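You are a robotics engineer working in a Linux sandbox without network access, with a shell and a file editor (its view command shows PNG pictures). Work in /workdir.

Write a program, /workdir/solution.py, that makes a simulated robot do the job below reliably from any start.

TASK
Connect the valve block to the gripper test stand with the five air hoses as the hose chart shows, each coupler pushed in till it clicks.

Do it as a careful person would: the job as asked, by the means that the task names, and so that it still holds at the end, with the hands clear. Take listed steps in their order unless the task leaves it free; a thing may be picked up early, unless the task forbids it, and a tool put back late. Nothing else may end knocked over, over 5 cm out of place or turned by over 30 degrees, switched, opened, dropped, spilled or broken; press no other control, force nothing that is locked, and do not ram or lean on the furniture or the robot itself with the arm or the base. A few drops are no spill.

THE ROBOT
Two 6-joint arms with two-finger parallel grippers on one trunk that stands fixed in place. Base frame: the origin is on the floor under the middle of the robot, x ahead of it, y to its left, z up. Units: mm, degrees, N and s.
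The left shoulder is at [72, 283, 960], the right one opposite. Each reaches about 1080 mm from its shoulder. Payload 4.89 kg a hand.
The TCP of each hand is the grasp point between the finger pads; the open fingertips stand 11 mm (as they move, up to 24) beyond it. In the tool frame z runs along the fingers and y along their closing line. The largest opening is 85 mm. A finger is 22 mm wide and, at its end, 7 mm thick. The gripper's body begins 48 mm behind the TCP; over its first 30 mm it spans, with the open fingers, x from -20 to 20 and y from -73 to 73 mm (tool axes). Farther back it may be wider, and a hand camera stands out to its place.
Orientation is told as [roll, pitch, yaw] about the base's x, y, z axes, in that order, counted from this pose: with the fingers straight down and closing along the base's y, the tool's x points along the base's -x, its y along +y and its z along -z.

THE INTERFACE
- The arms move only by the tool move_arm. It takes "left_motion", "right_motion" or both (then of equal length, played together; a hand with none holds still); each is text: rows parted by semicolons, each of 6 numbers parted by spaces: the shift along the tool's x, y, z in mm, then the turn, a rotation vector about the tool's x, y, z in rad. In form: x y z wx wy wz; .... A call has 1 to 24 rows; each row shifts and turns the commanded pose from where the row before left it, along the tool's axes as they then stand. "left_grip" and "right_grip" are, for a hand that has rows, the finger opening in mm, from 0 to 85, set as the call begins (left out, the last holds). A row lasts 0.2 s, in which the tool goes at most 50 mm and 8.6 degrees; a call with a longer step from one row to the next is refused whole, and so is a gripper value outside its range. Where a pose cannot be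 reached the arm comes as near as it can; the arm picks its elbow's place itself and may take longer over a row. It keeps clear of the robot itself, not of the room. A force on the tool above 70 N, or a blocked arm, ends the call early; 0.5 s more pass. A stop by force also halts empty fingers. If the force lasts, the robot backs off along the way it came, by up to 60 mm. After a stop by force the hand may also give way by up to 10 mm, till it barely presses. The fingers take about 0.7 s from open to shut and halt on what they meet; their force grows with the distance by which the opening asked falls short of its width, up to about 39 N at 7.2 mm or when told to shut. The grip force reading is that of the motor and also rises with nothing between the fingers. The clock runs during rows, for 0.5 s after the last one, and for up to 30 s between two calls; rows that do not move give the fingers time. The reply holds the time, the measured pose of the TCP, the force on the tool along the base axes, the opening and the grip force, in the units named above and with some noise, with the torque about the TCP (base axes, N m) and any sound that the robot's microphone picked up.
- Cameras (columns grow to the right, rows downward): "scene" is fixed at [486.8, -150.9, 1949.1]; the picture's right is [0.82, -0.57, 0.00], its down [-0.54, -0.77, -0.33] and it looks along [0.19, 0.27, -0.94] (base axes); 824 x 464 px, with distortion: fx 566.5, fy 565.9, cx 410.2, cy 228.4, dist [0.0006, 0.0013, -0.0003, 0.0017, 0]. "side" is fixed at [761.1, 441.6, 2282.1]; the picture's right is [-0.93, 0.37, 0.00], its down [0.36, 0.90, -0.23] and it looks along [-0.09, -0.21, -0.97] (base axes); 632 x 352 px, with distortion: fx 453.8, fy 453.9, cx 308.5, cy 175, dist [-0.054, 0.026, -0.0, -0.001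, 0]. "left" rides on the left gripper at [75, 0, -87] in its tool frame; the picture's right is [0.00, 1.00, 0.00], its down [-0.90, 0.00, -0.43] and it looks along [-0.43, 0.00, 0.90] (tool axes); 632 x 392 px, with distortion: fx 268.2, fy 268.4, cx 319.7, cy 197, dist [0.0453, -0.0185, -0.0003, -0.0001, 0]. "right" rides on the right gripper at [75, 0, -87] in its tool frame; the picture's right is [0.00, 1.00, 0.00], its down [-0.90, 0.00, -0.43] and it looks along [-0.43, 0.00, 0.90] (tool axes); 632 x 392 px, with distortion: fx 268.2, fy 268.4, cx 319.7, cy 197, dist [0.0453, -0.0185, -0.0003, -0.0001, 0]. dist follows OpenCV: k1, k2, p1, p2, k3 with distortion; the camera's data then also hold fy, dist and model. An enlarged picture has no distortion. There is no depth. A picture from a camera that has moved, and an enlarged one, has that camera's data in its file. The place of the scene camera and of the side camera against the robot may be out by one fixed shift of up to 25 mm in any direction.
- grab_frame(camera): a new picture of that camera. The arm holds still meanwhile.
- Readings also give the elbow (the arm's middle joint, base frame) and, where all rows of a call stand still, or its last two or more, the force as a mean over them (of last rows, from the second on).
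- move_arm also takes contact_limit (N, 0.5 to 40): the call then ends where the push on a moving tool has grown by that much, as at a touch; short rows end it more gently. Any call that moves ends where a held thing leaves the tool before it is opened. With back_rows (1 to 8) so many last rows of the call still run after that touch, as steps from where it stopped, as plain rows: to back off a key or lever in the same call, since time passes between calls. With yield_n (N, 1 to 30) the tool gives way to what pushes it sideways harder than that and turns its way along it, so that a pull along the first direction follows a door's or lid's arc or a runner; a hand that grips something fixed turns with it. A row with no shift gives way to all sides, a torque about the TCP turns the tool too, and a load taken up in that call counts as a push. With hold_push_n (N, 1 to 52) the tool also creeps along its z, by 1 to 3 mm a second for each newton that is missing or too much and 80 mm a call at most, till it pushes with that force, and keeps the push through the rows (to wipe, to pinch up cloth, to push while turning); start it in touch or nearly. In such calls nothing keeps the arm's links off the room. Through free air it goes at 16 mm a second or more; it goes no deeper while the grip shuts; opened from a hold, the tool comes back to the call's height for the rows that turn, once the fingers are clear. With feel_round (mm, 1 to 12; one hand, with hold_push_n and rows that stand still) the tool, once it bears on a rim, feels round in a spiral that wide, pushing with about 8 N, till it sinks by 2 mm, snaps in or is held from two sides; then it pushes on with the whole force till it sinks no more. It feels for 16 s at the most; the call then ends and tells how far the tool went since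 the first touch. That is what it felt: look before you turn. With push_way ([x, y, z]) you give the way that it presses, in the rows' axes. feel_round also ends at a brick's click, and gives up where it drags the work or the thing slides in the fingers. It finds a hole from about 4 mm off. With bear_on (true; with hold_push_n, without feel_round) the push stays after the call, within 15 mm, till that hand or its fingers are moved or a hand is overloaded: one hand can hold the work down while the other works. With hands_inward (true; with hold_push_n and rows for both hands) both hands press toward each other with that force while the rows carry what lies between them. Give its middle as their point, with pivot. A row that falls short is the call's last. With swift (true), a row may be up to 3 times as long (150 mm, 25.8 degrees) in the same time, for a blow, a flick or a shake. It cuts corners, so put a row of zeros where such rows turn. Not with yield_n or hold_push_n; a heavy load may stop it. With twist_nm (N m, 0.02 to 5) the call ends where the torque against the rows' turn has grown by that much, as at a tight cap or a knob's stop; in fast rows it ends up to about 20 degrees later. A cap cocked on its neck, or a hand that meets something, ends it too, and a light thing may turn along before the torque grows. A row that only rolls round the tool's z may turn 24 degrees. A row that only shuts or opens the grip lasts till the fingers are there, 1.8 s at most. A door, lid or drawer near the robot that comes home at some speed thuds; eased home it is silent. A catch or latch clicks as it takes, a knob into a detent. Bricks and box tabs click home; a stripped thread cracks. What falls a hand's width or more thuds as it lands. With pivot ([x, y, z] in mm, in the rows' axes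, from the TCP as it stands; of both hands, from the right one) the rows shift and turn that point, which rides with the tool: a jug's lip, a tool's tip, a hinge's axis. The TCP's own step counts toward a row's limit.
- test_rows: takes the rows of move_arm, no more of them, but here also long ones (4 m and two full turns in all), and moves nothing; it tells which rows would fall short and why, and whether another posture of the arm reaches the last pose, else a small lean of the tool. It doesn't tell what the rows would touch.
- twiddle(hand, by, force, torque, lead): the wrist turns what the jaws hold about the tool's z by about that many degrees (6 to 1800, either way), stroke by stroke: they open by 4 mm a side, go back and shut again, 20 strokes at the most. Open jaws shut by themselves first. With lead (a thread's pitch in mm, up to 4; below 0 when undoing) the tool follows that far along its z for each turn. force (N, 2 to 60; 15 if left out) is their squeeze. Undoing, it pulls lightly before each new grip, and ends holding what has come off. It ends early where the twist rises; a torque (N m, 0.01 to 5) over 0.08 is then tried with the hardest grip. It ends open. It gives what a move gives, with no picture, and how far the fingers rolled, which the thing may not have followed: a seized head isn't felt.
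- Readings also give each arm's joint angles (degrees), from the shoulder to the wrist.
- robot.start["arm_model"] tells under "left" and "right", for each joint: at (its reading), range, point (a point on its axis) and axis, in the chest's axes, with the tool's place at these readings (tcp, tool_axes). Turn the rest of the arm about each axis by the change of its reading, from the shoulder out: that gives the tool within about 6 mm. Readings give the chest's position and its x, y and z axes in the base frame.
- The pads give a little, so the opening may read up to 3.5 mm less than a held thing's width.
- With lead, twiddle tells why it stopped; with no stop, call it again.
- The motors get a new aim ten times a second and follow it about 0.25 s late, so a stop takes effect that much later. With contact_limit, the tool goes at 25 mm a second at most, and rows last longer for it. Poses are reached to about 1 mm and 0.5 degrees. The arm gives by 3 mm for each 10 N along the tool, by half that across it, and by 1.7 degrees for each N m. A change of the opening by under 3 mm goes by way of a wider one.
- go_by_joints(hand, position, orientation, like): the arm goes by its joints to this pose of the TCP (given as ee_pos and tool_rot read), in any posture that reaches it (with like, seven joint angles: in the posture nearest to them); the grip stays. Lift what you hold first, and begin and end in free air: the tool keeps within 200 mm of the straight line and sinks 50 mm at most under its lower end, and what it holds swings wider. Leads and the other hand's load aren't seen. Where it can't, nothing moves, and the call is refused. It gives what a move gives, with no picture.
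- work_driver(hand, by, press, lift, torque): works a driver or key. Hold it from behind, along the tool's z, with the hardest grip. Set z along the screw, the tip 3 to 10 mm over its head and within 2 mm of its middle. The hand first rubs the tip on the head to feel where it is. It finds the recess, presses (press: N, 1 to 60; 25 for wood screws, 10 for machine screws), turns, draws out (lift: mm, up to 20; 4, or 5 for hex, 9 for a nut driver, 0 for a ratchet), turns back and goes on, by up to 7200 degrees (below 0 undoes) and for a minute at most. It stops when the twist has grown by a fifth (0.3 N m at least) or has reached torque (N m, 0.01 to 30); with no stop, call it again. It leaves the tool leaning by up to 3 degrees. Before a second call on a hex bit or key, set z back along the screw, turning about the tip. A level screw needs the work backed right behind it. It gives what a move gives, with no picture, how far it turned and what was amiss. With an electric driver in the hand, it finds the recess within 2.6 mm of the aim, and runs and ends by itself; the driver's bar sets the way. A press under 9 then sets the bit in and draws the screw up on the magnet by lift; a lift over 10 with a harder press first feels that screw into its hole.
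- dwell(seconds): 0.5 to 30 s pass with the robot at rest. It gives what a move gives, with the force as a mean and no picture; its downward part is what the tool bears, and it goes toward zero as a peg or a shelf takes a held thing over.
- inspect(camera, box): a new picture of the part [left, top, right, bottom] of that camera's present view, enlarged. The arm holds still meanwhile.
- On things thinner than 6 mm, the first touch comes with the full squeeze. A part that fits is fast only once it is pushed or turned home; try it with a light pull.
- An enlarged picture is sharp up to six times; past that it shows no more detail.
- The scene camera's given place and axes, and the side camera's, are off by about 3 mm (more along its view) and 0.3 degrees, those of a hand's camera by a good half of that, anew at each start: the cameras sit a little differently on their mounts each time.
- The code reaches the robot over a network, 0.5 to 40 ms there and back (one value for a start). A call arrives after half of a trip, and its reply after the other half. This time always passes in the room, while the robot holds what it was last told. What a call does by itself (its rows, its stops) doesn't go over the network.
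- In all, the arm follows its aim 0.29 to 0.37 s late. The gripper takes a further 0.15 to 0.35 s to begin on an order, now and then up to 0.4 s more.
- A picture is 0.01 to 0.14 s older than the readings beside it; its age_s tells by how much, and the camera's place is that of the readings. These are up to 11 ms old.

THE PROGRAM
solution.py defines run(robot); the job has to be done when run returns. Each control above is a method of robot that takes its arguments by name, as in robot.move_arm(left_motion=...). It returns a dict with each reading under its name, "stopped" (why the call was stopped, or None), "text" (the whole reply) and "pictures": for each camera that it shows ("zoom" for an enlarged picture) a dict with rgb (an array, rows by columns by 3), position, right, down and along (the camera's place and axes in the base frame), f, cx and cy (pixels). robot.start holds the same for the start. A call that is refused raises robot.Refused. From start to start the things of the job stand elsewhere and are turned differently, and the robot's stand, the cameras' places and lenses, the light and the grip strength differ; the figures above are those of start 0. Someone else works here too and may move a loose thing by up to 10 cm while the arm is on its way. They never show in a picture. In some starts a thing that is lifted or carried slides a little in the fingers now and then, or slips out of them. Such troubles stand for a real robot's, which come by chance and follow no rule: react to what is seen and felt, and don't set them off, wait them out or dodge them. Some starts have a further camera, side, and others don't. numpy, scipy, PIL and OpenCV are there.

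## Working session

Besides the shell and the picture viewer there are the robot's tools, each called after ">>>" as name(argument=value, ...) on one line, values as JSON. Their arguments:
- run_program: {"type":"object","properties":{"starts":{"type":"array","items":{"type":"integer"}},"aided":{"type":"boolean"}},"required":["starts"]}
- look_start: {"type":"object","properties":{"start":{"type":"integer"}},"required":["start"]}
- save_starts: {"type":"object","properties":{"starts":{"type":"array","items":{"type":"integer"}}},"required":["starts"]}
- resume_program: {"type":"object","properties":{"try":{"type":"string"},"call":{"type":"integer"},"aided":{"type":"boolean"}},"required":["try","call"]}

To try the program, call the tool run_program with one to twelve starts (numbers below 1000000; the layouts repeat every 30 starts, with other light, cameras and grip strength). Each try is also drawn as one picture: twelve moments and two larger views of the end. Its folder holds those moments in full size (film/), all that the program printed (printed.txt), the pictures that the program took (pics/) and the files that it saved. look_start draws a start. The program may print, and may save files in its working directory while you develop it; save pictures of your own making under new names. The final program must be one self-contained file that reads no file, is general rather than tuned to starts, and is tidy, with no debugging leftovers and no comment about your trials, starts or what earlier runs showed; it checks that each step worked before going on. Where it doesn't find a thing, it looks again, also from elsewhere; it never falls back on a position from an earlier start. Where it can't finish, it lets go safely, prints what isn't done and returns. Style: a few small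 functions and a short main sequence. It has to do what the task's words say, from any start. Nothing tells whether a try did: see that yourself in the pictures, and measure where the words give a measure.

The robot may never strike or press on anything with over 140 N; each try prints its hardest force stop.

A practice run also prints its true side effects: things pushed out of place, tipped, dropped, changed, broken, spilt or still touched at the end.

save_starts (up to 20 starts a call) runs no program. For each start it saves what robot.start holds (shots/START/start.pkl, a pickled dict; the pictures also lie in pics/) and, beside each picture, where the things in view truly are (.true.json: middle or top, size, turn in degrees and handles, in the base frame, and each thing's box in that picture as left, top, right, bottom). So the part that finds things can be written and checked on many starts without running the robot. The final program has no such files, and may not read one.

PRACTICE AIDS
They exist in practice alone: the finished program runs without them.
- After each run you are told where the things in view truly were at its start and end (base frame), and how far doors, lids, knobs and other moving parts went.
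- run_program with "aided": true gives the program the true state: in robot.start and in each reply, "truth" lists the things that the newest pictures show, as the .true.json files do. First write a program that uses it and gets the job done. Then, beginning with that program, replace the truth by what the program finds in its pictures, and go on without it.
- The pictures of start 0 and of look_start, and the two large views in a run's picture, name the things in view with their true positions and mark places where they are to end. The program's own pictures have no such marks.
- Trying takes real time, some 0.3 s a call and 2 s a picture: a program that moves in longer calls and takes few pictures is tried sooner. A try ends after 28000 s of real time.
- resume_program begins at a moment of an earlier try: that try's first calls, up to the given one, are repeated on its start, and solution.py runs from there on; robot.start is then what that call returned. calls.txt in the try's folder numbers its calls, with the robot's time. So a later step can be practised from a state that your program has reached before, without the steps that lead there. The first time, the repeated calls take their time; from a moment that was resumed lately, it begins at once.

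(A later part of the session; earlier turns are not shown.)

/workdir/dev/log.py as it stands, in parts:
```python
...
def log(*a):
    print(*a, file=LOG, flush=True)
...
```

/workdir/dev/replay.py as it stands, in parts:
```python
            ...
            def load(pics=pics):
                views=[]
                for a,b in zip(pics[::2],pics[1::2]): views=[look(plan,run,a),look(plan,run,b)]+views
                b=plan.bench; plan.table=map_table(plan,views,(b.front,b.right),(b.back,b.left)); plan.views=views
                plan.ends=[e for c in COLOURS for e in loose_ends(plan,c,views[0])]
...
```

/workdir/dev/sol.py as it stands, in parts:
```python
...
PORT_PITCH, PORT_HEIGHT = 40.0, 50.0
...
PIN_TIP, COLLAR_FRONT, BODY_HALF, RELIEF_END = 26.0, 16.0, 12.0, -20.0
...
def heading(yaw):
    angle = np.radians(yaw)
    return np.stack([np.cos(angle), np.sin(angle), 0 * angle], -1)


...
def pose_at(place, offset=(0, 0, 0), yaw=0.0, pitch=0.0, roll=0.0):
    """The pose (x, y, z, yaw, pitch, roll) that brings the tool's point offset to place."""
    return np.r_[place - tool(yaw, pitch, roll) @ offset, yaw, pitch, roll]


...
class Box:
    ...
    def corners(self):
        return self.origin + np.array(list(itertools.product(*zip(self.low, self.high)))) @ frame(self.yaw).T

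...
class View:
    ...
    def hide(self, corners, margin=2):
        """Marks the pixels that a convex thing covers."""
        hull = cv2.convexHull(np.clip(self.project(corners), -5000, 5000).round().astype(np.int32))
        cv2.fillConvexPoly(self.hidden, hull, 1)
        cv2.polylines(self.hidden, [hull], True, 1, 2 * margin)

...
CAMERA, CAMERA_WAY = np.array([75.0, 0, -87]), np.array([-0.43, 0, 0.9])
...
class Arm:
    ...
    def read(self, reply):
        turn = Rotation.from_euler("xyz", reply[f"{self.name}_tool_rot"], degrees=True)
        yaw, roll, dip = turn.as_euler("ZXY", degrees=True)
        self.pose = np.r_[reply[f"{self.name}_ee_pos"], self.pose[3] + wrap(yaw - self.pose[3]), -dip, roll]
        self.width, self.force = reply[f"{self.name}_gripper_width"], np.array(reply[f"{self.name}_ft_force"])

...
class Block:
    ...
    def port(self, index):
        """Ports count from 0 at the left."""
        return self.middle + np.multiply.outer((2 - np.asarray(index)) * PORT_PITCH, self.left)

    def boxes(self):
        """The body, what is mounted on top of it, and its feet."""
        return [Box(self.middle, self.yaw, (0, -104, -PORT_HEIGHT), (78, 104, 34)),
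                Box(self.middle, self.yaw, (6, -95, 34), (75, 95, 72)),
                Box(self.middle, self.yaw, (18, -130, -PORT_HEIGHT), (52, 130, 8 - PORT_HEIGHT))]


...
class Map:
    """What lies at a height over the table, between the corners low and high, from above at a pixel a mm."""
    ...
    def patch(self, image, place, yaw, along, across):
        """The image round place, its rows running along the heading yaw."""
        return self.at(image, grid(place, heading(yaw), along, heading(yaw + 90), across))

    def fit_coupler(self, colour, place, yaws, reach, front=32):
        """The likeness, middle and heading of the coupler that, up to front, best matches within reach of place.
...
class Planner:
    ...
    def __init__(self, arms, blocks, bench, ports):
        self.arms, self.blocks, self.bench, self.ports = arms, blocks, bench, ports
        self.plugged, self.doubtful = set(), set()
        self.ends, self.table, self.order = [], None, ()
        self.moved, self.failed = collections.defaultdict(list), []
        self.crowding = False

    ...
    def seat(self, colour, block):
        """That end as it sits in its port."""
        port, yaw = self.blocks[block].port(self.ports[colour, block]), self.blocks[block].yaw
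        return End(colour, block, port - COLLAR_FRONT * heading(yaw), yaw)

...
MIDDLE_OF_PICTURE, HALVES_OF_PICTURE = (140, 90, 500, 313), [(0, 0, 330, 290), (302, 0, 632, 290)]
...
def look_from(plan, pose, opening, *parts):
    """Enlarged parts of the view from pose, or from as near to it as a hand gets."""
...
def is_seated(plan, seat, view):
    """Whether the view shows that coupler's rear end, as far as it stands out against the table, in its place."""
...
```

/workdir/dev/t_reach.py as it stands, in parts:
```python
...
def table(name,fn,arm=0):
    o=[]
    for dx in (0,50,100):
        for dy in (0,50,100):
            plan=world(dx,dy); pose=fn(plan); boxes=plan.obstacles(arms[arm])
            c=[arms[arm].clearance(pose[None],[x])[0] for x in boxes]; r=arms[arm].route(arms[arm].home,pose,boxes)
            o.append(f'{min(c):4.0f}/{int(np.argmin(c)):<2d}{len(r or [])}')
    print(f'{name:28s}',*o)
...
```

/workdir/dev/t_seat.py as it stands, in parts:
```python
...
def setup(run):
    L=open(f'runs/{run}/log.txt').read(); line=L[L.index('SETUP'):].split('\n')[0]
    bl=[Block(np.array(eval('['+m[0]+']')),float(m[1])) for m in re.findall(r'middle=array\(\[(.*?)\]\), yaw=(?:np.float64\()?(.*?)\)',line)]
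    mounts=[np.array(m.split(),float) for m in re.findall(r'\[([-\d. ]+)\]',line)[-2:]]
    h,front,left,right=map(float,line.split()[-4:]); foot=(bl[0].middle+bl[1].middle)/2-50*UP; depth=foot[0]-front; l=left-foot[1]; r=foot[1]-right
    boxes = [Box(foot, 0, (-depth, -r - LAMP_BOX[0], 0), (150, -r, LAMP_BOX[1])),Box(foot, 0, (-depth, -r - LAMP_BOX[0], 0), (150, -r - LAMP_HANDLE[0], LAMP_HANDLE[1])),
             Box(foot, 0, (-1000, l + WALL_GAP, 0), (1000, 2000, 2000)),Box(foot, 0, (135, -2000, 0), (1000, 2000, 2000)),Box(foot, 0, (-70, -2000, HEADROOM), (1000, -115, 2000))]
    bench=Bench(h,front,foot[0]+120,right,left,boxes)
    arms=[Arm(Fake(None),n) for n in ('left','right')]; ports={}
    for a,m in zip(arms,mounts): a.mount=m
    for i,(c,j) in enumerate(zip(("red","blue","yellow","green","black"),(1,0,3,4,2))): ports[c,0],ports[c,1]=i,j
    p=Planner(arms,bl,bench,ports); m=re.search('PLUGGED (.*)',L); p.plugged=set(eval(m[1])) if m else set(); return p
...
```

```bash
cd /workdir; cat src/60_work.py src/80_main.py; cat dev/st_depth2.py
```

```text
# ---------------------------------------------------------------- looking round

MIDDLE_OF_PICTURE, HALVES_OF_PICTURE = (140, 90, 500, 313), [(0, 0, 330, 290), (302, 0, 632, 290)]
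SIGHTS = [(0, 6), (-35, 20), (35, 20), (0, 40)]
LOOKOUTS = [(-155, -15, 325), (-120, 110, 330), (-150, -110, 310)]


def between(blocks):
    return (blocks[VALVE].middle + blocks[STAND].middle) / 2


def locate_blocks(arm):
    """Looks ahead, from several places if need be, till both blocks are found."""
    for x, y, z, pitch in [(600, 130, 1120, 45), (520, 130, 1150, 45), (620, 20, 1120, 50), (620, 240, 1120, 50)]:
        arm.go(np.array([x, y, z, 0, pitch, 0.0]), grip=85, rest=2)
        view = arm.look()
        blocks = find_blocks(view)
        if blocks:
            return [fit_block(block, sight_rings(view, block)) for block in blocks]
    raise Trouble("the valve block and the stand were not found")


def look_at_ports(arm, block):
    """Close views of a block's ports from four sides."""
    views = []
    for yaw, pitch in SIGHTS:
        arm.go(pose_at(block.middle - 8 * UP, CAMERA + 230 * CAMERA_WAY, block.yaw + yaw, pitch), grip=85, rest=2)
        views.append(arm.look(MIDDLE_OF_PICTURE))
    return views


def calibrate(arm, blocks):
    """Learns the mounting error of the hand's camera; gives the blocks as measured, and their views."""
    views = [look_at_ports(arm, block) for block in blocks]
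    sightings = [[seen for view in some for seen in sight_rings(view, block)] for some, block in zip(views, blocks)]
    if min(map(len, sightings)) < 10:
        raise Trouble(f"the {arm.name} hand does not see the ports")
    arm.mount, blocks = fit_mount(blocks, sightings)
    return blocks, [[view.remounted(arm.mount) for view in some] for some in views]


def look_at_chart(arm, blocks):
    """Reads the chart behind the blocks, from several places if need be."""
    for offset in [(-180, 0, 235), (-180, 70, 250), (-180, -70, 250), (-240, 0, 260)]:
        arm.go(pose_at(between(blocks) + offset, pitch=60), rest=2)
        with contextlib.suppress(Trouble):
            return read_chart(arm.look((140, 60, 500, 283)), chart_plane(blocks))
    raise Trouble("the hose chart could not be read")


def set_up(robot):
    """Measures the blocks and the bench, and reads from the chart which end goes into which port."""
    left, right = arms = Arm(robot, "left"), Arm(robot, "right")
    right.go(right.home)
    blocks, views = calibrate(left, locate_blocks(left))
    labels = [list(read_labels(views[block], blocks[block], LABELS[block])) for block in (VALVE, STAND)]
    ports = {(colour, block): labels[block].index(texts[block])
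             for colour, texts in look_at_chart(left, blocks).items() for block in (VALVE, STAND)}
    left.go(pose_at(between(blocks) + (-165, -15, 300), pitch=-5), grip=4, rest=2)
    bench = find_bench(left.look(), *blocks)
    left.go(left.home)
    calibrate(right, blocks[STAND:])
    log('SETUP', blocks, left.mount, right.mount, ports, bench.height, bench.front, bench.left, bench.right)  #DBG
    return Planner(arms, blocks, bench, ports)


def travel(plan, arm, goal, **options):
    """Takes a hand to goal by a free way, after sending the other one home."""
    for other in plan.arms:
        if other is not arm and np.abs(other.aim - other.home).max() > 10:
            other.travel(other.home, plan.obstacles(other))
    arm.travel(goal, plan.obstacles(arm), **options)


def look_from(plan, pose, opening, *parts):
    """Enlarged parts of the view from pose, or from as near to it as a hand gets."""
    goals = {arm: arm.nearest(pose, plan.obstacles(arm)) for arm in plan.arms}
    arm = max(goals, key=lambda arm: (arm.least_gap([goals[arm]], plan.obstacles(arm)) > 0,
                                      goals[arm][0] + 15 * arm.side))
    travel(plan, arm, goals[arm], grip=opening, rest=2)
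    return [arm.look(part) for part in parts]


def map_table(plan, views, low, high):
    for view, box in itertools.product(views, plan.fixtures() + [plan.seat(*key).box() for key in plan.plugged]):
        view.hide(box.corners())
    return Map(views, plan.bench, low, high)


def survey(plan, lookout):
    """Maps the table and notes the loose ends, from that lookout and from more while one is not in sight."""
    bench, views = plan.bench, []
    for offset in np.roll(LOOKOUTS, -lookout, axis=0):
        with contextlib.suppress(Trouble):
            views = look_from(plan, pose_at(between(plan.blocks) + offset, pitch=-5), 4, *HALVES_OF_PICTURE) + views
            plan.table = map_table(plan, views, (bench.front, bench.right), (bench.back, bench.left))
            plan.ends = [end for colour in COLOURS for end in loose_ends(plan, colour, views[0])]
            if sum(end.in_sight for end in plan.ends) + len(plan.plugged) == len(plan.ports):
                return
    if not views:
        raise Trouble("no hand gets to a place from which to see the table")


def loose_ends(plan, colour, view):
    """The hose's ends that are not plugged in.  One that is out of sight is found by following the hose.

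    The end for the valve block is the one that lies to the left, and from which the hose bends to the left.
    """
    table, blocks = plan.table, [block for block in (VALVE, STAND) if (colour, block) not in plan.plugged]
    found = [(place, yaw, table.trace(colour, place + RELIEF_END * heading(yaw), yaw + 180), True)
             for place, yaw in (table.couplers(colour)[:len(blocks)] if blocks else [])]
    if len(found) == len(blocks) - 1:
        if found:
            hose = found[0][2]
        else:
            seat = plan.seat(colour, 1 - blocks[0])
            ray = seat.tail - view.position
            on_map = view.position + ray * (table.origin[2] - view.position[2]) / ray[2]
            hose = table.trace(colour, on_map, seat.yaw + 180)
        if len(hose) > 12:
            found.append((hose[-1], bearing(hose[-1] - hose[-5]), hose[::-1], False))
    if len(found) < len(blocks):
        return []
    found.sort(key=lambda end: -end[0][1] - 0.5 * turning(end[2]))
    return [End(colour, block, place, wound(yaw, block), hose, in_sight)
            for block, (place, yaw, hose, in_sight) in zip(blocks, found)]


def is_seated(plan, seat, view):
    """Whether the view shows that coupler's rear end, as far as it stands out against the table, in its place."""
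    ports = Map([view], plan.bench, seat.middle - 60, seat.middle + 60, PORT_HEIGHT)
    hidden = PORT_HEIGHT * (seat.middle[0] + COLLAR_FRONT - view.position[0]) / (view.position[2] - plan.bench.height)
    likeness, middle, _ = ports.fit_coupler(seat.colour, seat.middle, [seat.yaw], 7, int(COLLAR_FRONT - hidden) - 3)
    log('   seated', seat.key, round(likeness, 2), middle - seat.middle, int(COLLAR_FRONT - hidden) - 3)  #DBG
    return likeness > 0.55 and abs((middle - seat.middle) @ heading(seat.yaw + 90)) < 4.5


def check_ports(plan):
    """Looks down on the couplers that clicked, and strikes off those that no longer sit in their ports."""
    for index, block in enumerate(plan.blocks):
        view, = look_from(plan, pose_at(block.middle + (-85, 0, 200), CAMERA), 85, MIDDLE_OF_PICTURE)
        view.hide(block.boxes()[0].corners())
        plan.plugged -= {key for key in plan.plugged if key[1] == index and not is_seated(plan, plan.seat(*key), view)}


# ---------------------------------------------------------------- handling

MOST_MOVES, LIGHT_GRIP, BETWEEN_FINGERS = 60, 9.5, (255, 195, 385, 300)


def look_closer(plan, grasp):
    """The grasp as corrected by a picture from right above it."""
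    table = map_table(plan, [grasp.arm.look()], grasp.place - 90, grasp.place + 90)
    if grasp.on_hose:
        fit, place, yaw = table.fit_hose(grasp.end.colour, grasp.place, grasp.yaw)
        found = [(place, yaw)] if fit > 0.3 else []
    else:
        found = [(middle - grasp.behind * heading(yaw), yaw) for middle, yaw in table.couplers(grasp.end.colour)]
    for place, yaw in found:
        closer = replace(grasp, place=place, yaw=grasp.yaw + wrap(yaw - grasp.yaw))
        if np.linalg.norm(place - grasp.place) < 30: log('   closer', place, round(yaw), 'was', grasp.place, round(grasp.yaw), 'room', round(closer.room(table) - grasp.room_needed, 1), 'was', round(grasp.room(plan.table) - grasp.room_needed, 1), 'gap', round(plan.least_gap(closer), 1))  #DBG
        if (apart(place, grasp.place) < 20 and abs(closer.yaw - grasp.yaw) < 30 and plan.least_gap(closer) > 0
                and (plan.crowding or closer.room(table) >= closer.room_needed)):
            return closer
    raise Trouble("it does not lie as expected")


def pick_up(plan, grasp):
    """Lowers the fingers round the end till they touch down, and grips it; gives the grasp as it was made."""
    arm = grasp.arm
    travel(plan, arm, shifted(grasp.pose(), HOVER * UP), grip=grasp.opening, rest=2)
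    grasp = look_closer(plan, grasp)
    pose = grasp.pose()
    arm.go(shifted(pose, HOVER * UP), shifted(pose, 18 * UP), pace=25)
    arm.bring((0, 0, 0), pose[:3] + 15 * UP, 1.0)
    arm.move(shifted(arm.aim, -(18 + grasp.raised) * UP), pace=1.8, contact_limit=3)
    log('   down', arm.pose - pose)  #DBG
    if arm.pose[2] > pose[2] + 2.5:
        raise Trouble("the fingers met something")
    if grasp.raised and arm.pose[2] < pose[2] - grasp.raised / 2:
        arm.bring((0, 0, 0), np.r_[pose[:2], arm.pose[2] + grasp.raised - 0.7], 0.6)
        log('   raised', arm.pose - pose)  #DBG
    if grasp.run_in:
        arm.move(shifted(arm.aim, 1.5 * UP - grasp.run_in * heading(grasp.yaw)), pace=3, contact_limit=5)
        log('   ran in', arm.pose - pose)  #DBG
    arm.grip(LIGHT_GRIP if grasp.raised else 0)
    if not grasp.holds():
        raise Trouble(f"the fingers shut to {arm.width} mm")
    return grasp


def lay_down(grasp, *way):
    """Follows the way as far as no hose holds the hand back, and lowers what is held till it touches down."""
    arm = grasp.arm
    arm.move(*way[:-1], shifted(way[-1], 8 * UP), pace=5, contact_limit=6)
    if arm.width > 1:
        arm.move(np.r_[arm.aim[:2], way[-1][2] + 1, arm.aim[3:]], pace=2.5, contact_limit=4)
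    if not grasp.holds():
        raise Trouble("it slipped out of the fingers")


def let_go(plan, arm):
    """Opens the fingers a little and rises slowly out of the hoses' reach, giving way to one that clings to them."""
    boxes, lowest = plan.obstacles(arm, *plan.ends), plan.bench.height + FINGERTIP
    if arm.width < OPENING - 2:
        arm.grip(OPENING + 14 * (arm.least_gap([arm.aim], boxes) > 12))
    if arm.pose[2] > lowest + 30:
        arm.move(shifted(arm.aim, -7 * AHEAD), pace=5, contact_limit=4)
    for _ in range(8):
        rise = (lowest + 2 * HOVER - arm.pose[2]) * UP
        way = [arm.nearest(shifted(arm.aim, share * rise), boxes) for share in (0.5, 1)]
        if rise[2] < 20 or not arm.move(shifted(arm.aim, rise / 4), *way, pace=5, contact_limit=4):
            return
        log('   clings', arm.force)  #DBG
        slack = shifted(arm.aim, 20 * heading(bearing(arm.force)))
        if arm.force @ arm.force > 4 and arm.least_gap([arm.aim, slack], boxes) > 1:
            arm.move(slack, pace=5, contact_limit=6)


def look_at_held(arm, tip):
    """By how much the held coupler points down, and the place of its tip in the hand as corrected for that.

    One whose hose held its tail off the table is gripped nose down, and its coloured body seems to begin farther on.
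    """
    ahead, along = heading(arm.pose[3]), np.arange(-20, 12, 0.25)
    axis = grid(arm.place_of(tip) - PIN_TIP * ahead, ahead, along, np.cross(UP, ahead), np.linspace(-2, 2, 17))
    rgb = arm.look(BETWEEN_FINGERS).sample(axis).mean(1)
    rise = ndimage.gaussian_filter1d(np.ptp(rgb, axis=1) / (rgb.max(1) + 10), 4, order=1)
    droop = np.clip(2.6 * (along[rise.argmax()] + 8.5), 0, 40) * (rise.max() > 0.02)
    log('   droop', round(droop, 1), along[rise.argmax()], round(rise.max(), 3))  #DBG
    return droop, tip - (0.15 * droop * ahead + min(0.2 * droop, 3.6) * UP) @ tool(*arm.pose[3:])


def push_home(grasp, tip, port, inward):
    """Pushes the pin in, feeling round if it meets the rim and levelling it if it sticks; tells whether it clicked."""
    arm = grasp.arm

    def depth():
        return (arm.place_of(tip) - port) @ inward

    arm.heard.discard("snap")
    arm.bring(tip, port - 4 * inward, 0.6)
    log('   before', arm.place_of(tip) - port)  #DBG
    arm.move(shifted(arm.aim, 20 * inward), pace=1.2, contact_limit=14, rest=2)
    log('   pushed', arm.place_of(tip) - port, arm.heard)  #DBG
    if "snap" not in arm.heard and depth() < 4 and grasp.holds():
        way = inward @ tool(*arm.pose[3:])
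        arm.play(np.zeros((2, 6)), hold_push_n=20, feel_round=5, push_way=way.round(4).tolist())
        arm.aim = arm.pose
        log('   felt', arm.place_of(tip) - port, arm.heard)  #DBG
    for nose_up in (4, 6, 7):
        if "snap" not in arm.heard and depth() > 3 and grasp.holds():
            levelled = pose_at(arm.place_of(tip), tip, *(arm.aim[3:] + (0, nose_up, 0)))
            arm.move(levelled, shifted(levelled, (17 - depth()) * inward), pace=1.2, contact_limit=24, rest=2)
            log('   pushed on', arm.place_of(tip) - port, arm.heard)  #DBG
    return "snap" in arm.heard


def plug_in(plan, grasp):
    """Takes the gripped coupler into its port; if a hose holds it back or it does not click, lays it back."""
    arm, seat, lift = grasp.arm, plan.seat(*grasp.end.key), plan.lift(grasp)
    tip, inward = grasp.tip(arm.pose), heading(seat.yaw)
    poses = plan.approach(grasp, tip)
    if poses and not arm.move(*lift, poses[0], pace=5, contact_limit=8, rest=2) and grasp.holds():
        droop, tip = look_at_held(arm, tip)
        far, near = plan.approach(replace(grasp, pitch=grasp.pitch + droop), tip) or poses
        arm.go(far, shifted(near, -4 * inward), pace=20)
        if push_home(grasp, tip, seat.middle + COLLAR_FRONT * inward, inward):
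            plan.plugged.add(seat.key)
            return
        arm.move(shifted(arm.aim, -18 * inward), far, poses[0], pace=10)
    if poses and grasp.holds():
        lay_down(grasp, *lift[::-1], grasp.pose())
    raise Trouble("the coupler did not get into its port")


def press_again(plan, grasp):
    """Grips a coupler in its port and pushes it home, harder than it takes to latch."""
    arm, pose = grasp.arm, grasp.pose()
    travel(plan, arm, shifted(pose, CARRY * UP), grip=OPENING, rest=2)
    arm.bring((0, 0, 0), pose[:3] + 30 * UP, 1.0)
    if arm.move(shifted(arm.aim, -30 * UP), pace=2.5, contact_limit=4):
        raise Trouble("the fingers met something")
    arm.grip(0)
    before = arm.pose; arm.heard.discard("snap")  #DBG
    if not grasp.holds() or not arm.move(shifted(arm.aim, 20 * heading(grasp.yaw)), pace=1.2, contact_limit=20):
        raise Trouble("the coupler was not found in its port")
    log('   pressed', before - pose, arm.pose - before, arm.heard)  #DBG
    plan.doubtful.remove(grasp.end.key)


def carry_out(plan, move):
    """Makes a move and tells whether it worked; the hand ends open and clear whatever comes of it."""
    try:
        if move.grasp.end.key in plan.doubtful:
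            press_again(plan, move.grasp)
        elif move.release is None:
            plug_in(plan, pick_up(plan, move.grasp))
        else:
            grasp = pick_up(plan, move.grasp)
            plan.moved[grasp.end.key].append(move)
            lay_down(grasp, *plan.delivery(replace(move, grasp=grasp)))
        return True
    except Trouble:
        log('TROUBLE', __import__('sys').exc_info()[1])  #DBG
        return False
    finally:
        let_go(plan, move.grasp.arm)


def all_seated(plan):
    """Whether the job is done; the ports are looked at when all seem filled, or when a coupler may have come out.

    After a pop any coupler may be unlatched even though it still hangs in its port.
    """
    popped = any("pop" in arm.heard for arm in plan.arms)
    for arm in plan.arms:
        arm.heard.clear()
    if popped or (plan.doubtful and plan.failed) or len(plan.plugged) == len(plan.ports):
        check_ports(plan)
        plan.doubtful = set(plan.plugged) if popped else plan.doubtful & plan.plugged
    return not plan.undone()


def connect(plan):
    """Looks and makes one move at a time, till all ten couplers are seen to sit in their ports.

    A grip that failed is not tried again as long as there are others from any lookout.
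    """
    idle = 0
    for _ in range(MOST_MOVES):
        survey(plan, idle)
        log('ENDS', *[f'{e.colour}{e.block}:{e.middle[0]:.0f},{e.middle[1]:.0f},{e.yaw:.0f}' + '?' * (not e.in_sight) for e in plan.ends])  #DBG
        move = plan.choose(stuck=idle // len(LOOKOUTS))
        if move: g, r = move.grasp, move.release; log('MOVE', _, g.end.key, g.arm.name, g.place, round(g.yaw), 'behind', g.behind, g.pitch, g.roll, g.skew, 'raised', g.raised, 'to', r and (r.place, round(r.yaw), move.height), *plan.order, 'crowding' * plan.crowding)  #DBG
        else: log('IDLE')  #DBG
        if move and not carry_out(plan, move):
            plan.failed.append(move.grasp)
        else:
            idle = 0 if move else idle + 1
            if idle % len(LOOKOUTS) == 0:
                plan.failed.clear()
        if all_seated(plan):
            return
        if idle == 3 * len(LOOKOUTS):
            raise Trouble("no way was found to get at the remaining ends")
    raise Trouble("too many moves went wrong")


def run(robot):
    robot = Spy(robot)  #DBG
    try:
        plan = set_up(robot)
    except Trouble as trouble:
        print(f"No hose is connected: {trouble}.")
        return
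    try:
        connect(plan)
        print("All five hoses are connected as the chart shows.")
    except Trouble as trouble:
        undone = [f"{colour} at the {BLOCK_NAMES[block]}" for colour, block in sorted(plan.undone())]
        print(f"Stopped, as {trouble}.  Not plugged home: {', '.join(undone) or 'none that is known'}.")
    with contextlib.suppress(Trouble):
        travel(plan, plan.arms[0], plan.arms[0].home)
    log('DONE', len(plan.plugged))  #DBG
import sys,glob,os,re,pickle; sys.path.insert(0,'dev')
from replay import *
from multiprocessing import Pool
def one(run):
    L=open(f'runs/{run}/log.txt').read().split('\n'); plan=setup(run); out=[]; pic=None; views={}
    for l in L:
        m=re.match(r'  \[\d+\] picture (\d+)',l)
        if m: pic=int(m[1])
        if l.startswith('   seated'):
            key=eval(re.search(r"\(.*?\)",l)[0]); seat=plan.seat(*key)
            if pic not in views: views[pic]=look(plan,run,pic); views[pic].hide(plan.blocks[key[1]].boxes()[0].corners())
            view=views[pic]
            ports = Map([view], plan.bench, seat.middle - 60, seat.middle + 60, PORT_HEIGHT)
            hidden = PORT_HEIGHT * (seat.middle[0] + COLLAR_FRONT - view.position[0]) / (view.position[2] - plan.bench.height)
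            lk,mid,_=ports.fit_coupler(seat.colour, seat.middle, [seat.yaw], 7, int(COLLAR_FRONT - hidden) - 3)
            al,ac=np.arange(-36,24,.25),np.arange(-16,16.1,.25)
            out.append(dict(run=run,pic=pic,key=key,lk=lk,mid=mid-seat.middle,hidden=hidden,cam=view.position-seat.middle,
                 raw=view.sample(grid(seat.middle,heading(seat.yaw),al,heading(seat.yaw+90),ac)).astype(np.float16),sh=ports.patch(ports.shades,seat.middle,seat.yaw,al,ac).astype(np.float16)))
    return out
if __name__=='__main__':
  runs=[os.path.basename(r) for a in sys.argv[1:] for r in sorted(glob.glob(f'runs/{a}*'))]
  with Pool(2) as p: D=sum(p.map(one,runs,1),[])
  pickle.dump(D,open('/tmp/depth2.pk','wb'))
  K=sorted([d for d in D if d['key']==('black',1) and d['lk']>.5],key=lambda d:d['mid'][0]); S=K[:6]+K[-4:]+[d for d in D if (d['run'][-3:],d['key']) in(('429',('black',0)),('232',('red',1)),('262',('green',0)))][:5]
  cv2.imwrite('v/x.png',np.vstack([np.hstack([np.clip(d[k].astype(np.float32)*s,0,255).astype(np.uint8) for d in S]) for k,s in(('raw',1.4),('sh',215))])[...,::-1]); print([(d['run'][-3:],d['mid'][0].round(),d['cam'].round().tolist()) for d in S])
```

```bash
cd /workdir; cat > /tmp/d3.py <<'E'
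import pickle,numpy as np,cv2
from scipy import ndimage
D=[d for d in pickle.load(open('/tmp/depth2.pk','rb')) if d['lk']>.5]
print(len(D), sorted({d['run'][:3] for d in D}))
al,ac=np.arange(-36,24,.25),np.arange(-16,16.1,.25)
import collections
# mean pictures per key
rows=[]
for b in (0,1):
  rows.append(np.hstack([np.clip(np.mean([d['sh'].astype(np.float32) for d in D if d['key']==(c,b)],0)*215,0,255).astype(np.uint8) for c in ('red','yellow','green','blue','black')]))
cv2.imwrite('v/x.png',cv2.resize(np.vstack(rows)[...,::-1],None,fx=2,fy=2))
for b in (0,1):
  for c in ('red','yellow','green','blue','black'):
    S=[d for d in D if d['key']==(c,b)]
    print(c,b,len(S),np.mean([d['cam'] for d in S],0).round(),np.std([d['cam'] for d in S],0).round())
E
python /tmp/d3.py
```

```text
717 ['022', '023', '024', '029', '030', '031', '032']
red 0 73 [-70. -80. 200.] [2. 2. 3.]
yellow 0 70 [-70.   0. 200.] [2. 2. 3.]
green 0 70 [-70.  40. 200.] [2. 2. 3.]
blue 0 73 [-70. -40. 200.] [2. 2. 3.]
black 0 74 [-70.  80. 200.] [2. 2. 2.]
red 1 74 [-83. -40. 196.] [11.  2.  4.]
yellow 1 70 [-83.  40. 196.] [11.  2.  4.]
green 1 70 [-83.  80. 196.] [11.  2.  4.]
blue 1 72 [-83. -80. 196.] [11.  2.  4.]
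black 1 71 [-83.   0. 196.] [11.  2.  4.]
```

View /workdir/v/x.png

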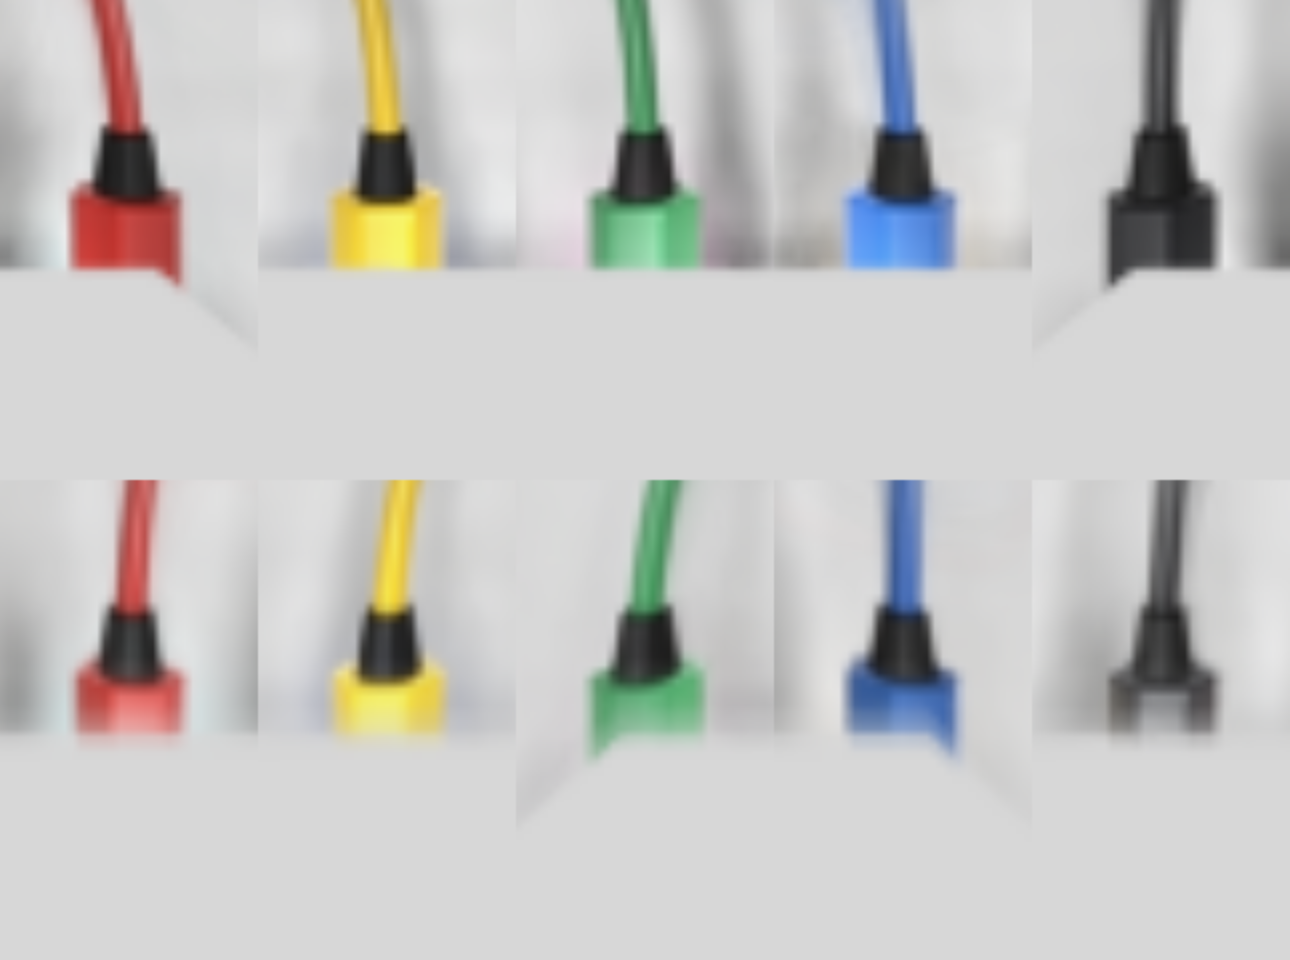

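```bash
cd /workdir; cat > /tmp/d3.py <<'E'
import pickle,numpy as np,cv2
from scipy import ndimage
D=[d for d in pickle.load(open('/tmp/depth2.pk','rb')) if d['lk']>.5]
al,ac=np.arange(-36,24,.25),np.arange(-16,16.1,.25)
def est(d,mode):
    sh=d['sh'].astype(np.float32)
    if mode==0:
        dark=(1-sh.min(2))[:,abs(ac)<8].mean(1)
        rise=ndimage.gaussian_filter1d(dark,3,order=1)
        xs=np.arange(-7,4,.1); s=np.interp(-20+xs,al,rise)+np.interp(-12+xs,al,rise)
    if mode==1:
        dark=(1-sh.max(2))[:,abs(ac)<4].mean(1)
        rise=ndimage.gaussian_filter1d(dark,3,order=1)
        xs=np.arange(-5,3,.1); s=np.interp(-20+xs,al,rise)
    if mode==2:
        dark=(1-sh.mean(2))[:,abs(ac)<4].mean(1)
        rise=ndimage.gaussian_filter1d(dark,3,order=1)
        xs=np.arange(-5,3,.1); s=np.interp(-20+xs,al,rise)
    if mode==3:
        dark=np.maximum.accumulate(1-sh.min(2))[:,abs(ac)<8].mean(1)
        rise=ndimage.gaussian_filter1d(dark,3,order=1)
        xs=np.arange(-7,4,.1); s=np.interp(-20+xs,al,rise)+np.interp(-12+xs,al,rise)
    return xs[s.argmax()]
for mode in range(4):
    print('mode',mode)
    for d in D: d['x']=est(d,mode)
    for b in (0,1):
        print('  ',' | '.join('%s%d %.2f±%.2f'%(c,b,np.median(v),1.48*np.median(abs(v-np.median(v)))) for c in ('red','yellow','green','blue','black') for v in [np.array([d['x'] for d in D if d['key']==(c,b)])]))
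    print('  ',[(d['run'][:3]+d['run'][-3:],d['key'][0]+str(d['key'][1]),round(d['x'],1)) for d in sorted(D,key=lambda d:d['x'])[:14]], max(d['x'] for d in D))
    for d in D: d['r']=d['x']-np.median([e['x'] for e in D if (e['run'],e['pic'])==(d['run'],d['pic'])])
    print('  rel',[(d['run'][:3]+d['run'][-3:],d['key'][0]+str(d['key'][1]),round(d['r'],1)) for d in sorted(D,key=lambda d:d['r'])[:14]])
E
python /tmp/d3.py | sed 's/np.float64//g'
```

```text
mode 0
   red0 -0.30±0.30 | yellow0 -0.00±0.30 | green0 -0.00±0.30 | blue0 -0.20±0.44 | black0 -0.25±0.37
   red1 -0.20±0.37 | yellow1 -0.00±0.30 | green1 -0.20±0.30 | blue1 -0.20±0.44 | black1 -0.50±0.74
   [('023163', 'green1', (-7.0)), ('024193', 'green1', (-7.0)), ('031421', 'black1', (-7.0)), ('031421', 'yellow1', (-7.0)), ('031421', 'red1', (-7.0)), ('031421', 'blue1', (-7.0)), ('023163', 'blue1', (-3.7)), ('023163', 'yellow1', (-3.7)), ('024193', 'blue1', (-3.5)), ('024193', 'black1', (-3.5)), ('024193', 'red1', (-3.5)), ('029232', 'red1', (-3.2)), ('022175', 'black1', (-3.0)), ('022175', 'blue1', (-3.0))] 3.8999999999999613
  rel [('024193', 'green1', (-3.5)), ('023163', 'green1', (-3.3)), ('031429', 'black0', (-2.7)), ('031429', 'black0', (-2.5)), ('029232', 'red1', (-1.9)), ('023161', 'black1', (-1.7)), ('029232', 'red1', (-1.7)), ('024178', 'black1', (-1.5)), ('030262', 'green0', (-1.5)), ('030279', 'black0', (-1.5)), ('032429', 'black0', (-1.5)), ('022179', 'black1', (-1.2)), ('029321', 'blue0', (-1.2)), ('023166', 'black0', (-1.0))]
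mode 1
   red0 0.30±0.30 | yellow0 0.50±0.30 | green0 0.30±0.30 | blue0 0.30±0.30 | black0 -0.00±0.37
   red1 0.30±0.30 | yellow1 0.50±0.30 | green1 0.30±0.30 | blue1 0.30±0.30 | black1 -0.30±0.44
   [('029232', 'red1', (-2.7)), ('029232', 'red1', (-2.5)), ('031429', 'black0', (-2.5)), ('031429', 'black0', (-2.5)), ('022175', 'black1', (-2.3)), ('023161', 'black1', (-2.2)), ('030292', 'black1', (-2.2)), ('032429', 'red1', (-1.8)), ('030262', 'green0', (-1.7)), ('032429', 'black0', (-1.7)), ('022175', 'green1', (-1.5)), ('023163', 'yellow1', (-1.5)), ('023166', 'black0', (-1.5)), ('024178', 'black1', (-1.5))] 1.6999999999999762
  rel [('031429', 'black0', (-3.0)), ('031429', 'black0', (-2.8)), ('023161', 'black1', (-2.4)), ('022175', 'black1', (-2.3)), ('024178', 'black1', (-2.0)), ('032429', 'black0', (-2.0)), ('029232', 'red1', (-1.9)), ('030279', 'black0', (-1.8)), ('022179', 'black1', (-1.7)), ('022175', 'green1', (-1.5)), ('023163', 'yellow1', (-1.5)), ('023166', 'black0', (-1.5)), ('024193', 'red1', (-1.5)), ('030351', 'black1', (-1.5))]
mode 2
   red0 0.20±0.30 | yellow0 0.50±0.30 | green0 0.20±0.30 | blue0 0.20±0.30 | black0 -0.00±0.44
   red1 0.20±0.30 | yellow1 0.30±0.30 | green1 0.20±0.30 | blue1 0.20±0.30 | black1 -0.30±0.44
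   [('029232', 'red1', (-2.8)), ('029232', 'red1', (-2.8)), ('031429', 'black0', (-2.5)), ('031429', 'black0', (-2.5)), ('022175', 'black1', (-2.3)), ('023161', 'black1', (-2.2)), ('030292', 'black1', (-2.2)), ('032429', 'red1', (-2.0)), ('024193', 'red1', (-1.8)), ('030262', 'green0', (-1.7)), ('032429', 'black0', (-1.7)), ('022175', 'green1', (-1.5)), ('023163', 'yellow1', (-1.5)), ('023166', 'black0', (-1.5))] 1.499999999999977
  rel [('031429', 'black0', (-2.8)), ('031429', 'black0', (-2.7)), ('023161', 'black1', (-2.2)), ('024193', 'red1', (-2.1)), ('032429', 'black0', (-1.9)), ('022175', 'black1', (-1.8)), ('029232', 'red1', (-1.8)), ('022179', 'black1', (-1.7)), ('024178', 'black1', (-1.7)), ('030279', 'black0', (-1.6)), ('023166', 'black0', (-1.5)), ('029232', 'red1', (-1.5)), ('030262', 'green0', (-1.4)), ('023163', 'yellow1', (-1.2))]
mode 3
   red0 -0.00±0.44 | yellow0 0.20±0.30 | green0 -0.00±0.30 | blue0 -0.00±0.44 | black0 -0.20±0.44
   red1 -0.20±0.59 | yellow1 0.20±0.44 | green1 0.20±0.30 | blue1 -0.20±0.44 | black1 -0.30±0.44
   [('024193', 'yellow1', (-7.0)), ('031421', 'yellow1', (-6.5)), ('029232', 'red1', (-3.3)), ('029232', 'red1', (-3.2)), ('023163', 'yellow1', (-3.0)), ('024193', 'red1', (-3.0)), ('022175', 'black1', (-2.7)), ('031429', 'black0', (-2.7)), ('023163', 'red1', (-2.5)), ('023163', 'black1', (-2.5)), ('031429', 'black0', (-2.5)), ('032429', 'red1', (-2.5)), ('024193', 'black1', (-2.3)), ('030230', 'red1', (-2.3))] 1.4999999999999698
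  rel [('031421', 'yellow1', (-5.3)), ('024193', 'yellow1', (-4.7)), ('031429', 'black0', (-2.7)), ('031429', 'black0', (-2.7)), ('023161', 'black1', (-2.0)), ('029232', 'red1', (-1.9)), ('030279', 'black0', (-1.9)), ('029232', 'red1', (-1.8)), ('032429', 'black0', (-1.7)), ('022179', 'black1', (-1.5)), ('030230', 'red1', (-1.5)), ('024200', 'black1', (-1.4)), ('030262', 'green0', (-1.4)), ('029321', 'blue0', (-1.3))]
```

```bash
cd /workdir; cat >> /tmp/d3.py <<'E'
print()
for d in D: d['x']=est(d,1)
print(sum(d['x']<-1 for d in D),len(D), sum(d['x']<-.8 for d in D))
S=[d for d in D if d['run'][-3:] in('421','163','193','175') and d['key'][1]==1][:20]
for d in S: print(d['run'],d['key'],round(d['x'],1),round(d['lk'],2),round(d['hidden'],1),d['cam'].round())
S2=sorted(D,key=lambda d:d['x'])[:20]
cv2.imwrite('v/x.png',np.vstack([np.hstack([np.clip(d[k].astype(np.float32)[:160,24:-24]*s,0,255).astype(np.uint8) for d in SS]) for SS in (S,S2) for k,s in(('raw',1.4),('sh',215))])[...,::-1])
E
python /tmp/d3.py | tail -22
```

```text
33 717 44
022_start175 ('green', 1) -1.5 0.88 27.2 [-115.   79.  191.]
022_start175 ('yellow', 1) 0.3 0.86 27.2 [-115.   39.  191.]
022_start175 ('red', 1) -0.0 0.87 27.2 [-115.  -41.  191.]
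022_start175 ('black', 1) -2.3 0.83 27.2 [-115.   -1.  191.]
022_start175 ('blue', 1) 0.2 0.9 27.2 [-115.  -81.  191.]
023_start163 ('green', 1) 0.3 0.91 28.0 [-116.   81.  186.]
023_start163 ('blue', 1) -0.0 0.91 28.0 [-116.  -79.  186.]
023_start163 ('yellow', 1) -1.5 0.89 28.0 [-116.   41.  186.]
023_start163 ('red', 1) 0.3 0.87 28.0 [-116.  -39.  186.]
023_start163 ('black', 1) -0.7 0.85 28.0 [-116.    1.  186.]
024_start193 ('blue', 1) 0.5 0.91 27.7 [-115.  -81.  186.]
024_start193 ('black', 1) -0.3 0.84 27.7 [-115.   -1.  186.]
024_start193 ('green', 1) 0.7 0.89 27.7 [-115.   79.  186.]
024_start193 ('red', 1) -1.0 0.77 27.7 [-115.  -41.  186.]
024_start193 ('yellow', 1) 1.0 0.84 27.7 [-115.   39.  186.]
031_start421 ('black', 1) 0.3 0.88 27.0 [-111.    1.  185.]
031_start421 ('yellow', 1) 1.3 0.86 27.1 [-111.   41.  185.]
031_start421 ('red', 1) 1.2 0.87 27.0 [-111.  -39.  185.]
031_start421 ('green', 1) -0.0 0.89 27.1 [-111.   81.  185.]
031_start421 ('blue', 1) 1.2 0.91 27.0 [-111.  -79.  185.]
```

View /workdir/v/x.png

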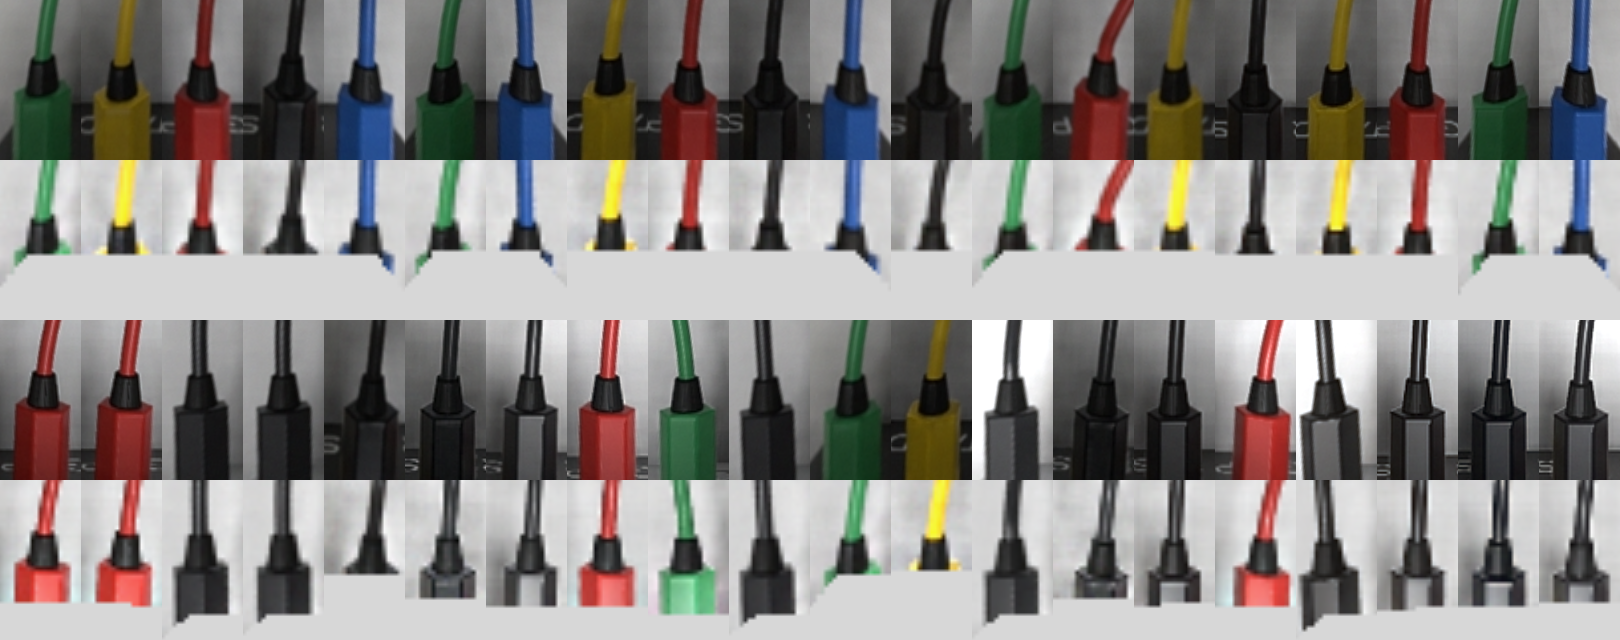

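```bash
cd /workdir; ls runs/022_start175 | head -20; for r in 022_start175 023_start161 030_start292 023_start163; do echo $r; cat runs/$r/printed.txt | tail -5 | cut -c1-1500; done; python dev/sm.py 022 | grep -E "175"; python dev/sm.py 023 | grep -E "161|163|166"; python dev/sm.py 030 | grep -E "292|262"
```

```text
calls.txt
film
film.png
log.txt
p001.pk
p002.pk
p003.pk
p004.pk
p005.pk
p006.pk
p007.pk
p008.pk
p009.pk
p010.pk
p011.pk
p012.pk
p013.pk
p014.pk
p015.pk
p016.pk
022_start175
All five hoses are connected as the chart shows.
023_start161
All five hoses are connected as the chart shows.
030_start292
All five hoses are connected as the chart shows.
023_start163
All five hoses are connected as the chart shows.
022_start175  B0s K0P1P R0P1Po B0P1rc1r(slip)!1h1P Y0h0s1h1P0r0P G1s0P1Po | {'it slipped out of the fingers': 1} | seated 10 0.72 OK
023_start161  B0s Y0r B1s K1s0P1P R0h0s B0h'0h0r!1sc R1h Y0s1P0P R1s B0s1r!1h1P0P R0h0P1r1P G1s0P1P | {'the fingers met something': 2} | seated 10 0.8 OK
023_start163  B1s K0P1P B0s R0P1P Y0s'1Po0P B1r!1h'1P0Po G1s0P1P | {'it does not lie as expected': 1} | seated 10 0.75 OK
023_start166  R1s B0s K0P1P R0P1h1r1h1P B0r0P1P Y0s1h1P0P G1s0P1P | {} | seated 10 0.77 OK
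030_start262  B1s K1r(slip)!0P1P B0h'0s R0P1P B0r1s0r1r1h' Y0s1s1P0P B1h'1Pf0h!_0h0r!0h0r0P G1s0P1Pf | {'it slipped out of the fingers': 1, 'it does not lie as expected': 1, 'the fingers met something': 1} | seated 10 0.78 OK
030_start292  B1s K1r0P1P R0P B0h'0s R1P B0r1s'0P1r!1h1P Y0s1h1P0P G1s0P1P | {'the fingers met something': 1} | seated 10 0.78 OK
```

```bash
cd /workdir; python - <<'E'
import re
p='src/60_work.py'; s=open(p).read()
old=s[s.index('def is_seated(plan'):s.index('# ---------------------------------------------------------------- handling')]
new='''def stands_out(plan, seat, view):
    """How far that coupler's dark tail stands back from its place, or None if it is not seen in its port.

    Only its rear end is matched, as the rest is seen against the dark block and not against the table.
    """
    ports = Map([view], plan.bench, seat.middle - 60, seat.middle + 60, PORT_HEIGHT)
    hidden = PORT_HEIGHT * (seat.middle[0] + COLLAR_FRONT - view.position[0]) / (view.position[2] - plan.bench.height)
    likeness, middle, _ = ports.fit_coupler(seat.colour, seat.middle, [seat.yaw], 7, int(COLLAR_FRONT - hidden) - 3)
    along = np.arange(-8, 4, 0.25)
    brightness = ports.patch(ports.shades, seat.tail, seat.yaw, along, np.arange(-4.0, 5)).max(2).mean(1)
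    back = -along[ndimage.gaussian_filter1d(brightness, 3, order=1).argmin()]
    log('   seated', seat.key, round(likeness, 2), middle - seat.middle, 'back', back)  #DBG
    return back if likeness > 0.55 and abs((middle - seat.middle) @ heading(seat.yaw + 90)) < 4.5 else None


def check_ports(plan):
    """Looks down on the couplers that clicked: strikes off those that are gone, and doubts those that stand out."""
    for index, block in enumerate(plan.blocks):
        view, = look_from(plan, pose_at(block.middle + (-85, 0, 200), CAMERA), 85, MIDDLE_OF_PICTURE)
        view.hide(block.boxes()[0].corners())
        for key in [key for key in plan.plugged if key[1] == index]:
            back = stands_out(plan, plan.seat(*key), view)
            if back is None:
                plan.plugged.remove(key)
            elif back > 1 and key not in plan.pressed:
                plan.doubtful.add(key)


'''
s=s.replace(old,new)
s=s.replace('''    plan.doubtful.remove(grasp.end.key)
''','''    plan.doubtful.remove(grasp.end.key)
    plan.pressed.add(grasp.end.key)
''')
open(p,'w').write(s)
p='src/50_plan.py'; s=open(p).read()
s=s.replace("self.plugged, self.doubtful = set(), set()","self.plugged, self.doubtful, self.pressed = set(), set(), set()")
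open(p,'w').write(s)
E
./mk.sh; cat dev/replay.py | head -60; grep -n "is_seated" dev/*.py | grep -v sol.py | cut -c1-120
```

```text
# rebuilds the planner's state at each survey of a run
import sys,re,glob; sys.path.insert(0,'dev')
from t_seat import *
sol.log=lambda *a:None
def states(run):
    """yields (index, plan, move line, following lines); plan.table is rebuilt lazily by plan.load()"""
    plan=setup(run); L=open(f'runs/{run}/log.txt').read().split('\n'); pics=[]; k=0; key=None
    for i,l in enumerate(L):
        m=re.match(r'  \[\d+\] picture (\d+) \w+ \[(0|302), 0,',l)
        if m: pics.append(int(m[1]))
        if l.startswith('MOVE'): key=eval(re.search(r"\(.*?\)",l)[0])
        if 'heard' in l and 'snap' in l.partition('heard')[2] and l.startswith('  ['): plan.plugged.add(key)
        if l.startswith('   seated'):
            m=re.search(r"(\(.*?\)) (-?[\d.]+)",l)
            if float(m[2])<.55: plan.plugged.discard(eval(m[1]))
        if l.startswith('ENDS'):
            def load(pics=pics):
                views=[]
                for a,b in zip(pics[::2],pics[1::2]): views=[look(plan,run,a),look(plan,run,b)]+views
                b=plan.bench; plan.table=map_table(plan,views,(b.front,b.right),(b.back,b.left)); plan.views=views
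                plan.ends=[e for c in COLOURS for e in loose_ends(plan,c,views[0])]
            plan.load=load; plan.pics=pics; j=next((j for j in range(i+1,len(L)) if L[j].startswith('ENDS')),len(L))
            yield k,plan,L[i+1],L[i+2:j]; k+=1; pics=[]
def nums(s): return [float(x) for x in re.findall(r'-?\d+\.?\d*',s)]
def draw(plan,marks=(),scale=1.0):
    """top view: far side up, left is left"""
    t=plan.table; im=np.clip(t.shades*215,0,255).astype(np.uint8); im[~t.seen]=(120,120,130)
    im=cv2.resize(np.ascontiguousarray(im[::-1,::-1]),None,fx=scale,fy=scale); H,W=t.seen.shape
    px=lambda p:(int((W-1-(p[1]-t.origin[1]))*scale),int((H-1-(p[0]-t.origin[0]))*scale))
    for a,b,c in marks:
        if b is None: cv2.circle(im,px(a),int(14*scale),c,1,cv2.LINE_AA)
        else: cv2.arrowedLine(im,px(a),px(b),c,1,cv2.LINE_AA,tipLength=8/max(8,np.linalg.norm((np.array(a)-b)[:2])))
    return im
def logged(plan,line):
    if not line.startswith('MOVE'): return []
    key=eval(re.search(r"\(.*?\)",line)[0]); arr=[np.array(nums(a)) for a in re.findall(r'\[(.*?)\]',line)]
    e=next((e for e in plan.ends if e.key==key),None)
    return ([(e.middle,None,(255,0,255))] if e else [])+[(arr[0],arr[1] if len(arr)>1 else plan.seat(*key).middle,(255,0,255))]
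if __name__=='__main__':
    # replay.py cols width run:k,k | run:h (first pull of each series)
    ims,names=[],[]
    for spec in sys.argv[3:]:
        run,ks=spec.split(':'); prev=None
        for k,plan,line,rest in states(run):
            pull=line.startswith('MOVE') and 'behind 2.0' not in line; key=line.startswith('MOVE') and re.search(r"\(.*?\)",line)[0]
            if (ks=='h' and pull and prev!=key) or str(k) in ks.split(','):
                plan.load(); ims.append(draw(plan,logged(plan,line))); names.append(f'{run[-2:]}:{k}')
            prev=pull and key
            if k>70: break
    pk.sheet(ims,int(sys.argv[1]),int(sys.argv[2]),names); print(names)
dev/t_seat.py:25:        print(n,[is_seated(plan,plan.seat(c,b),v) for c in COLOURS])
```

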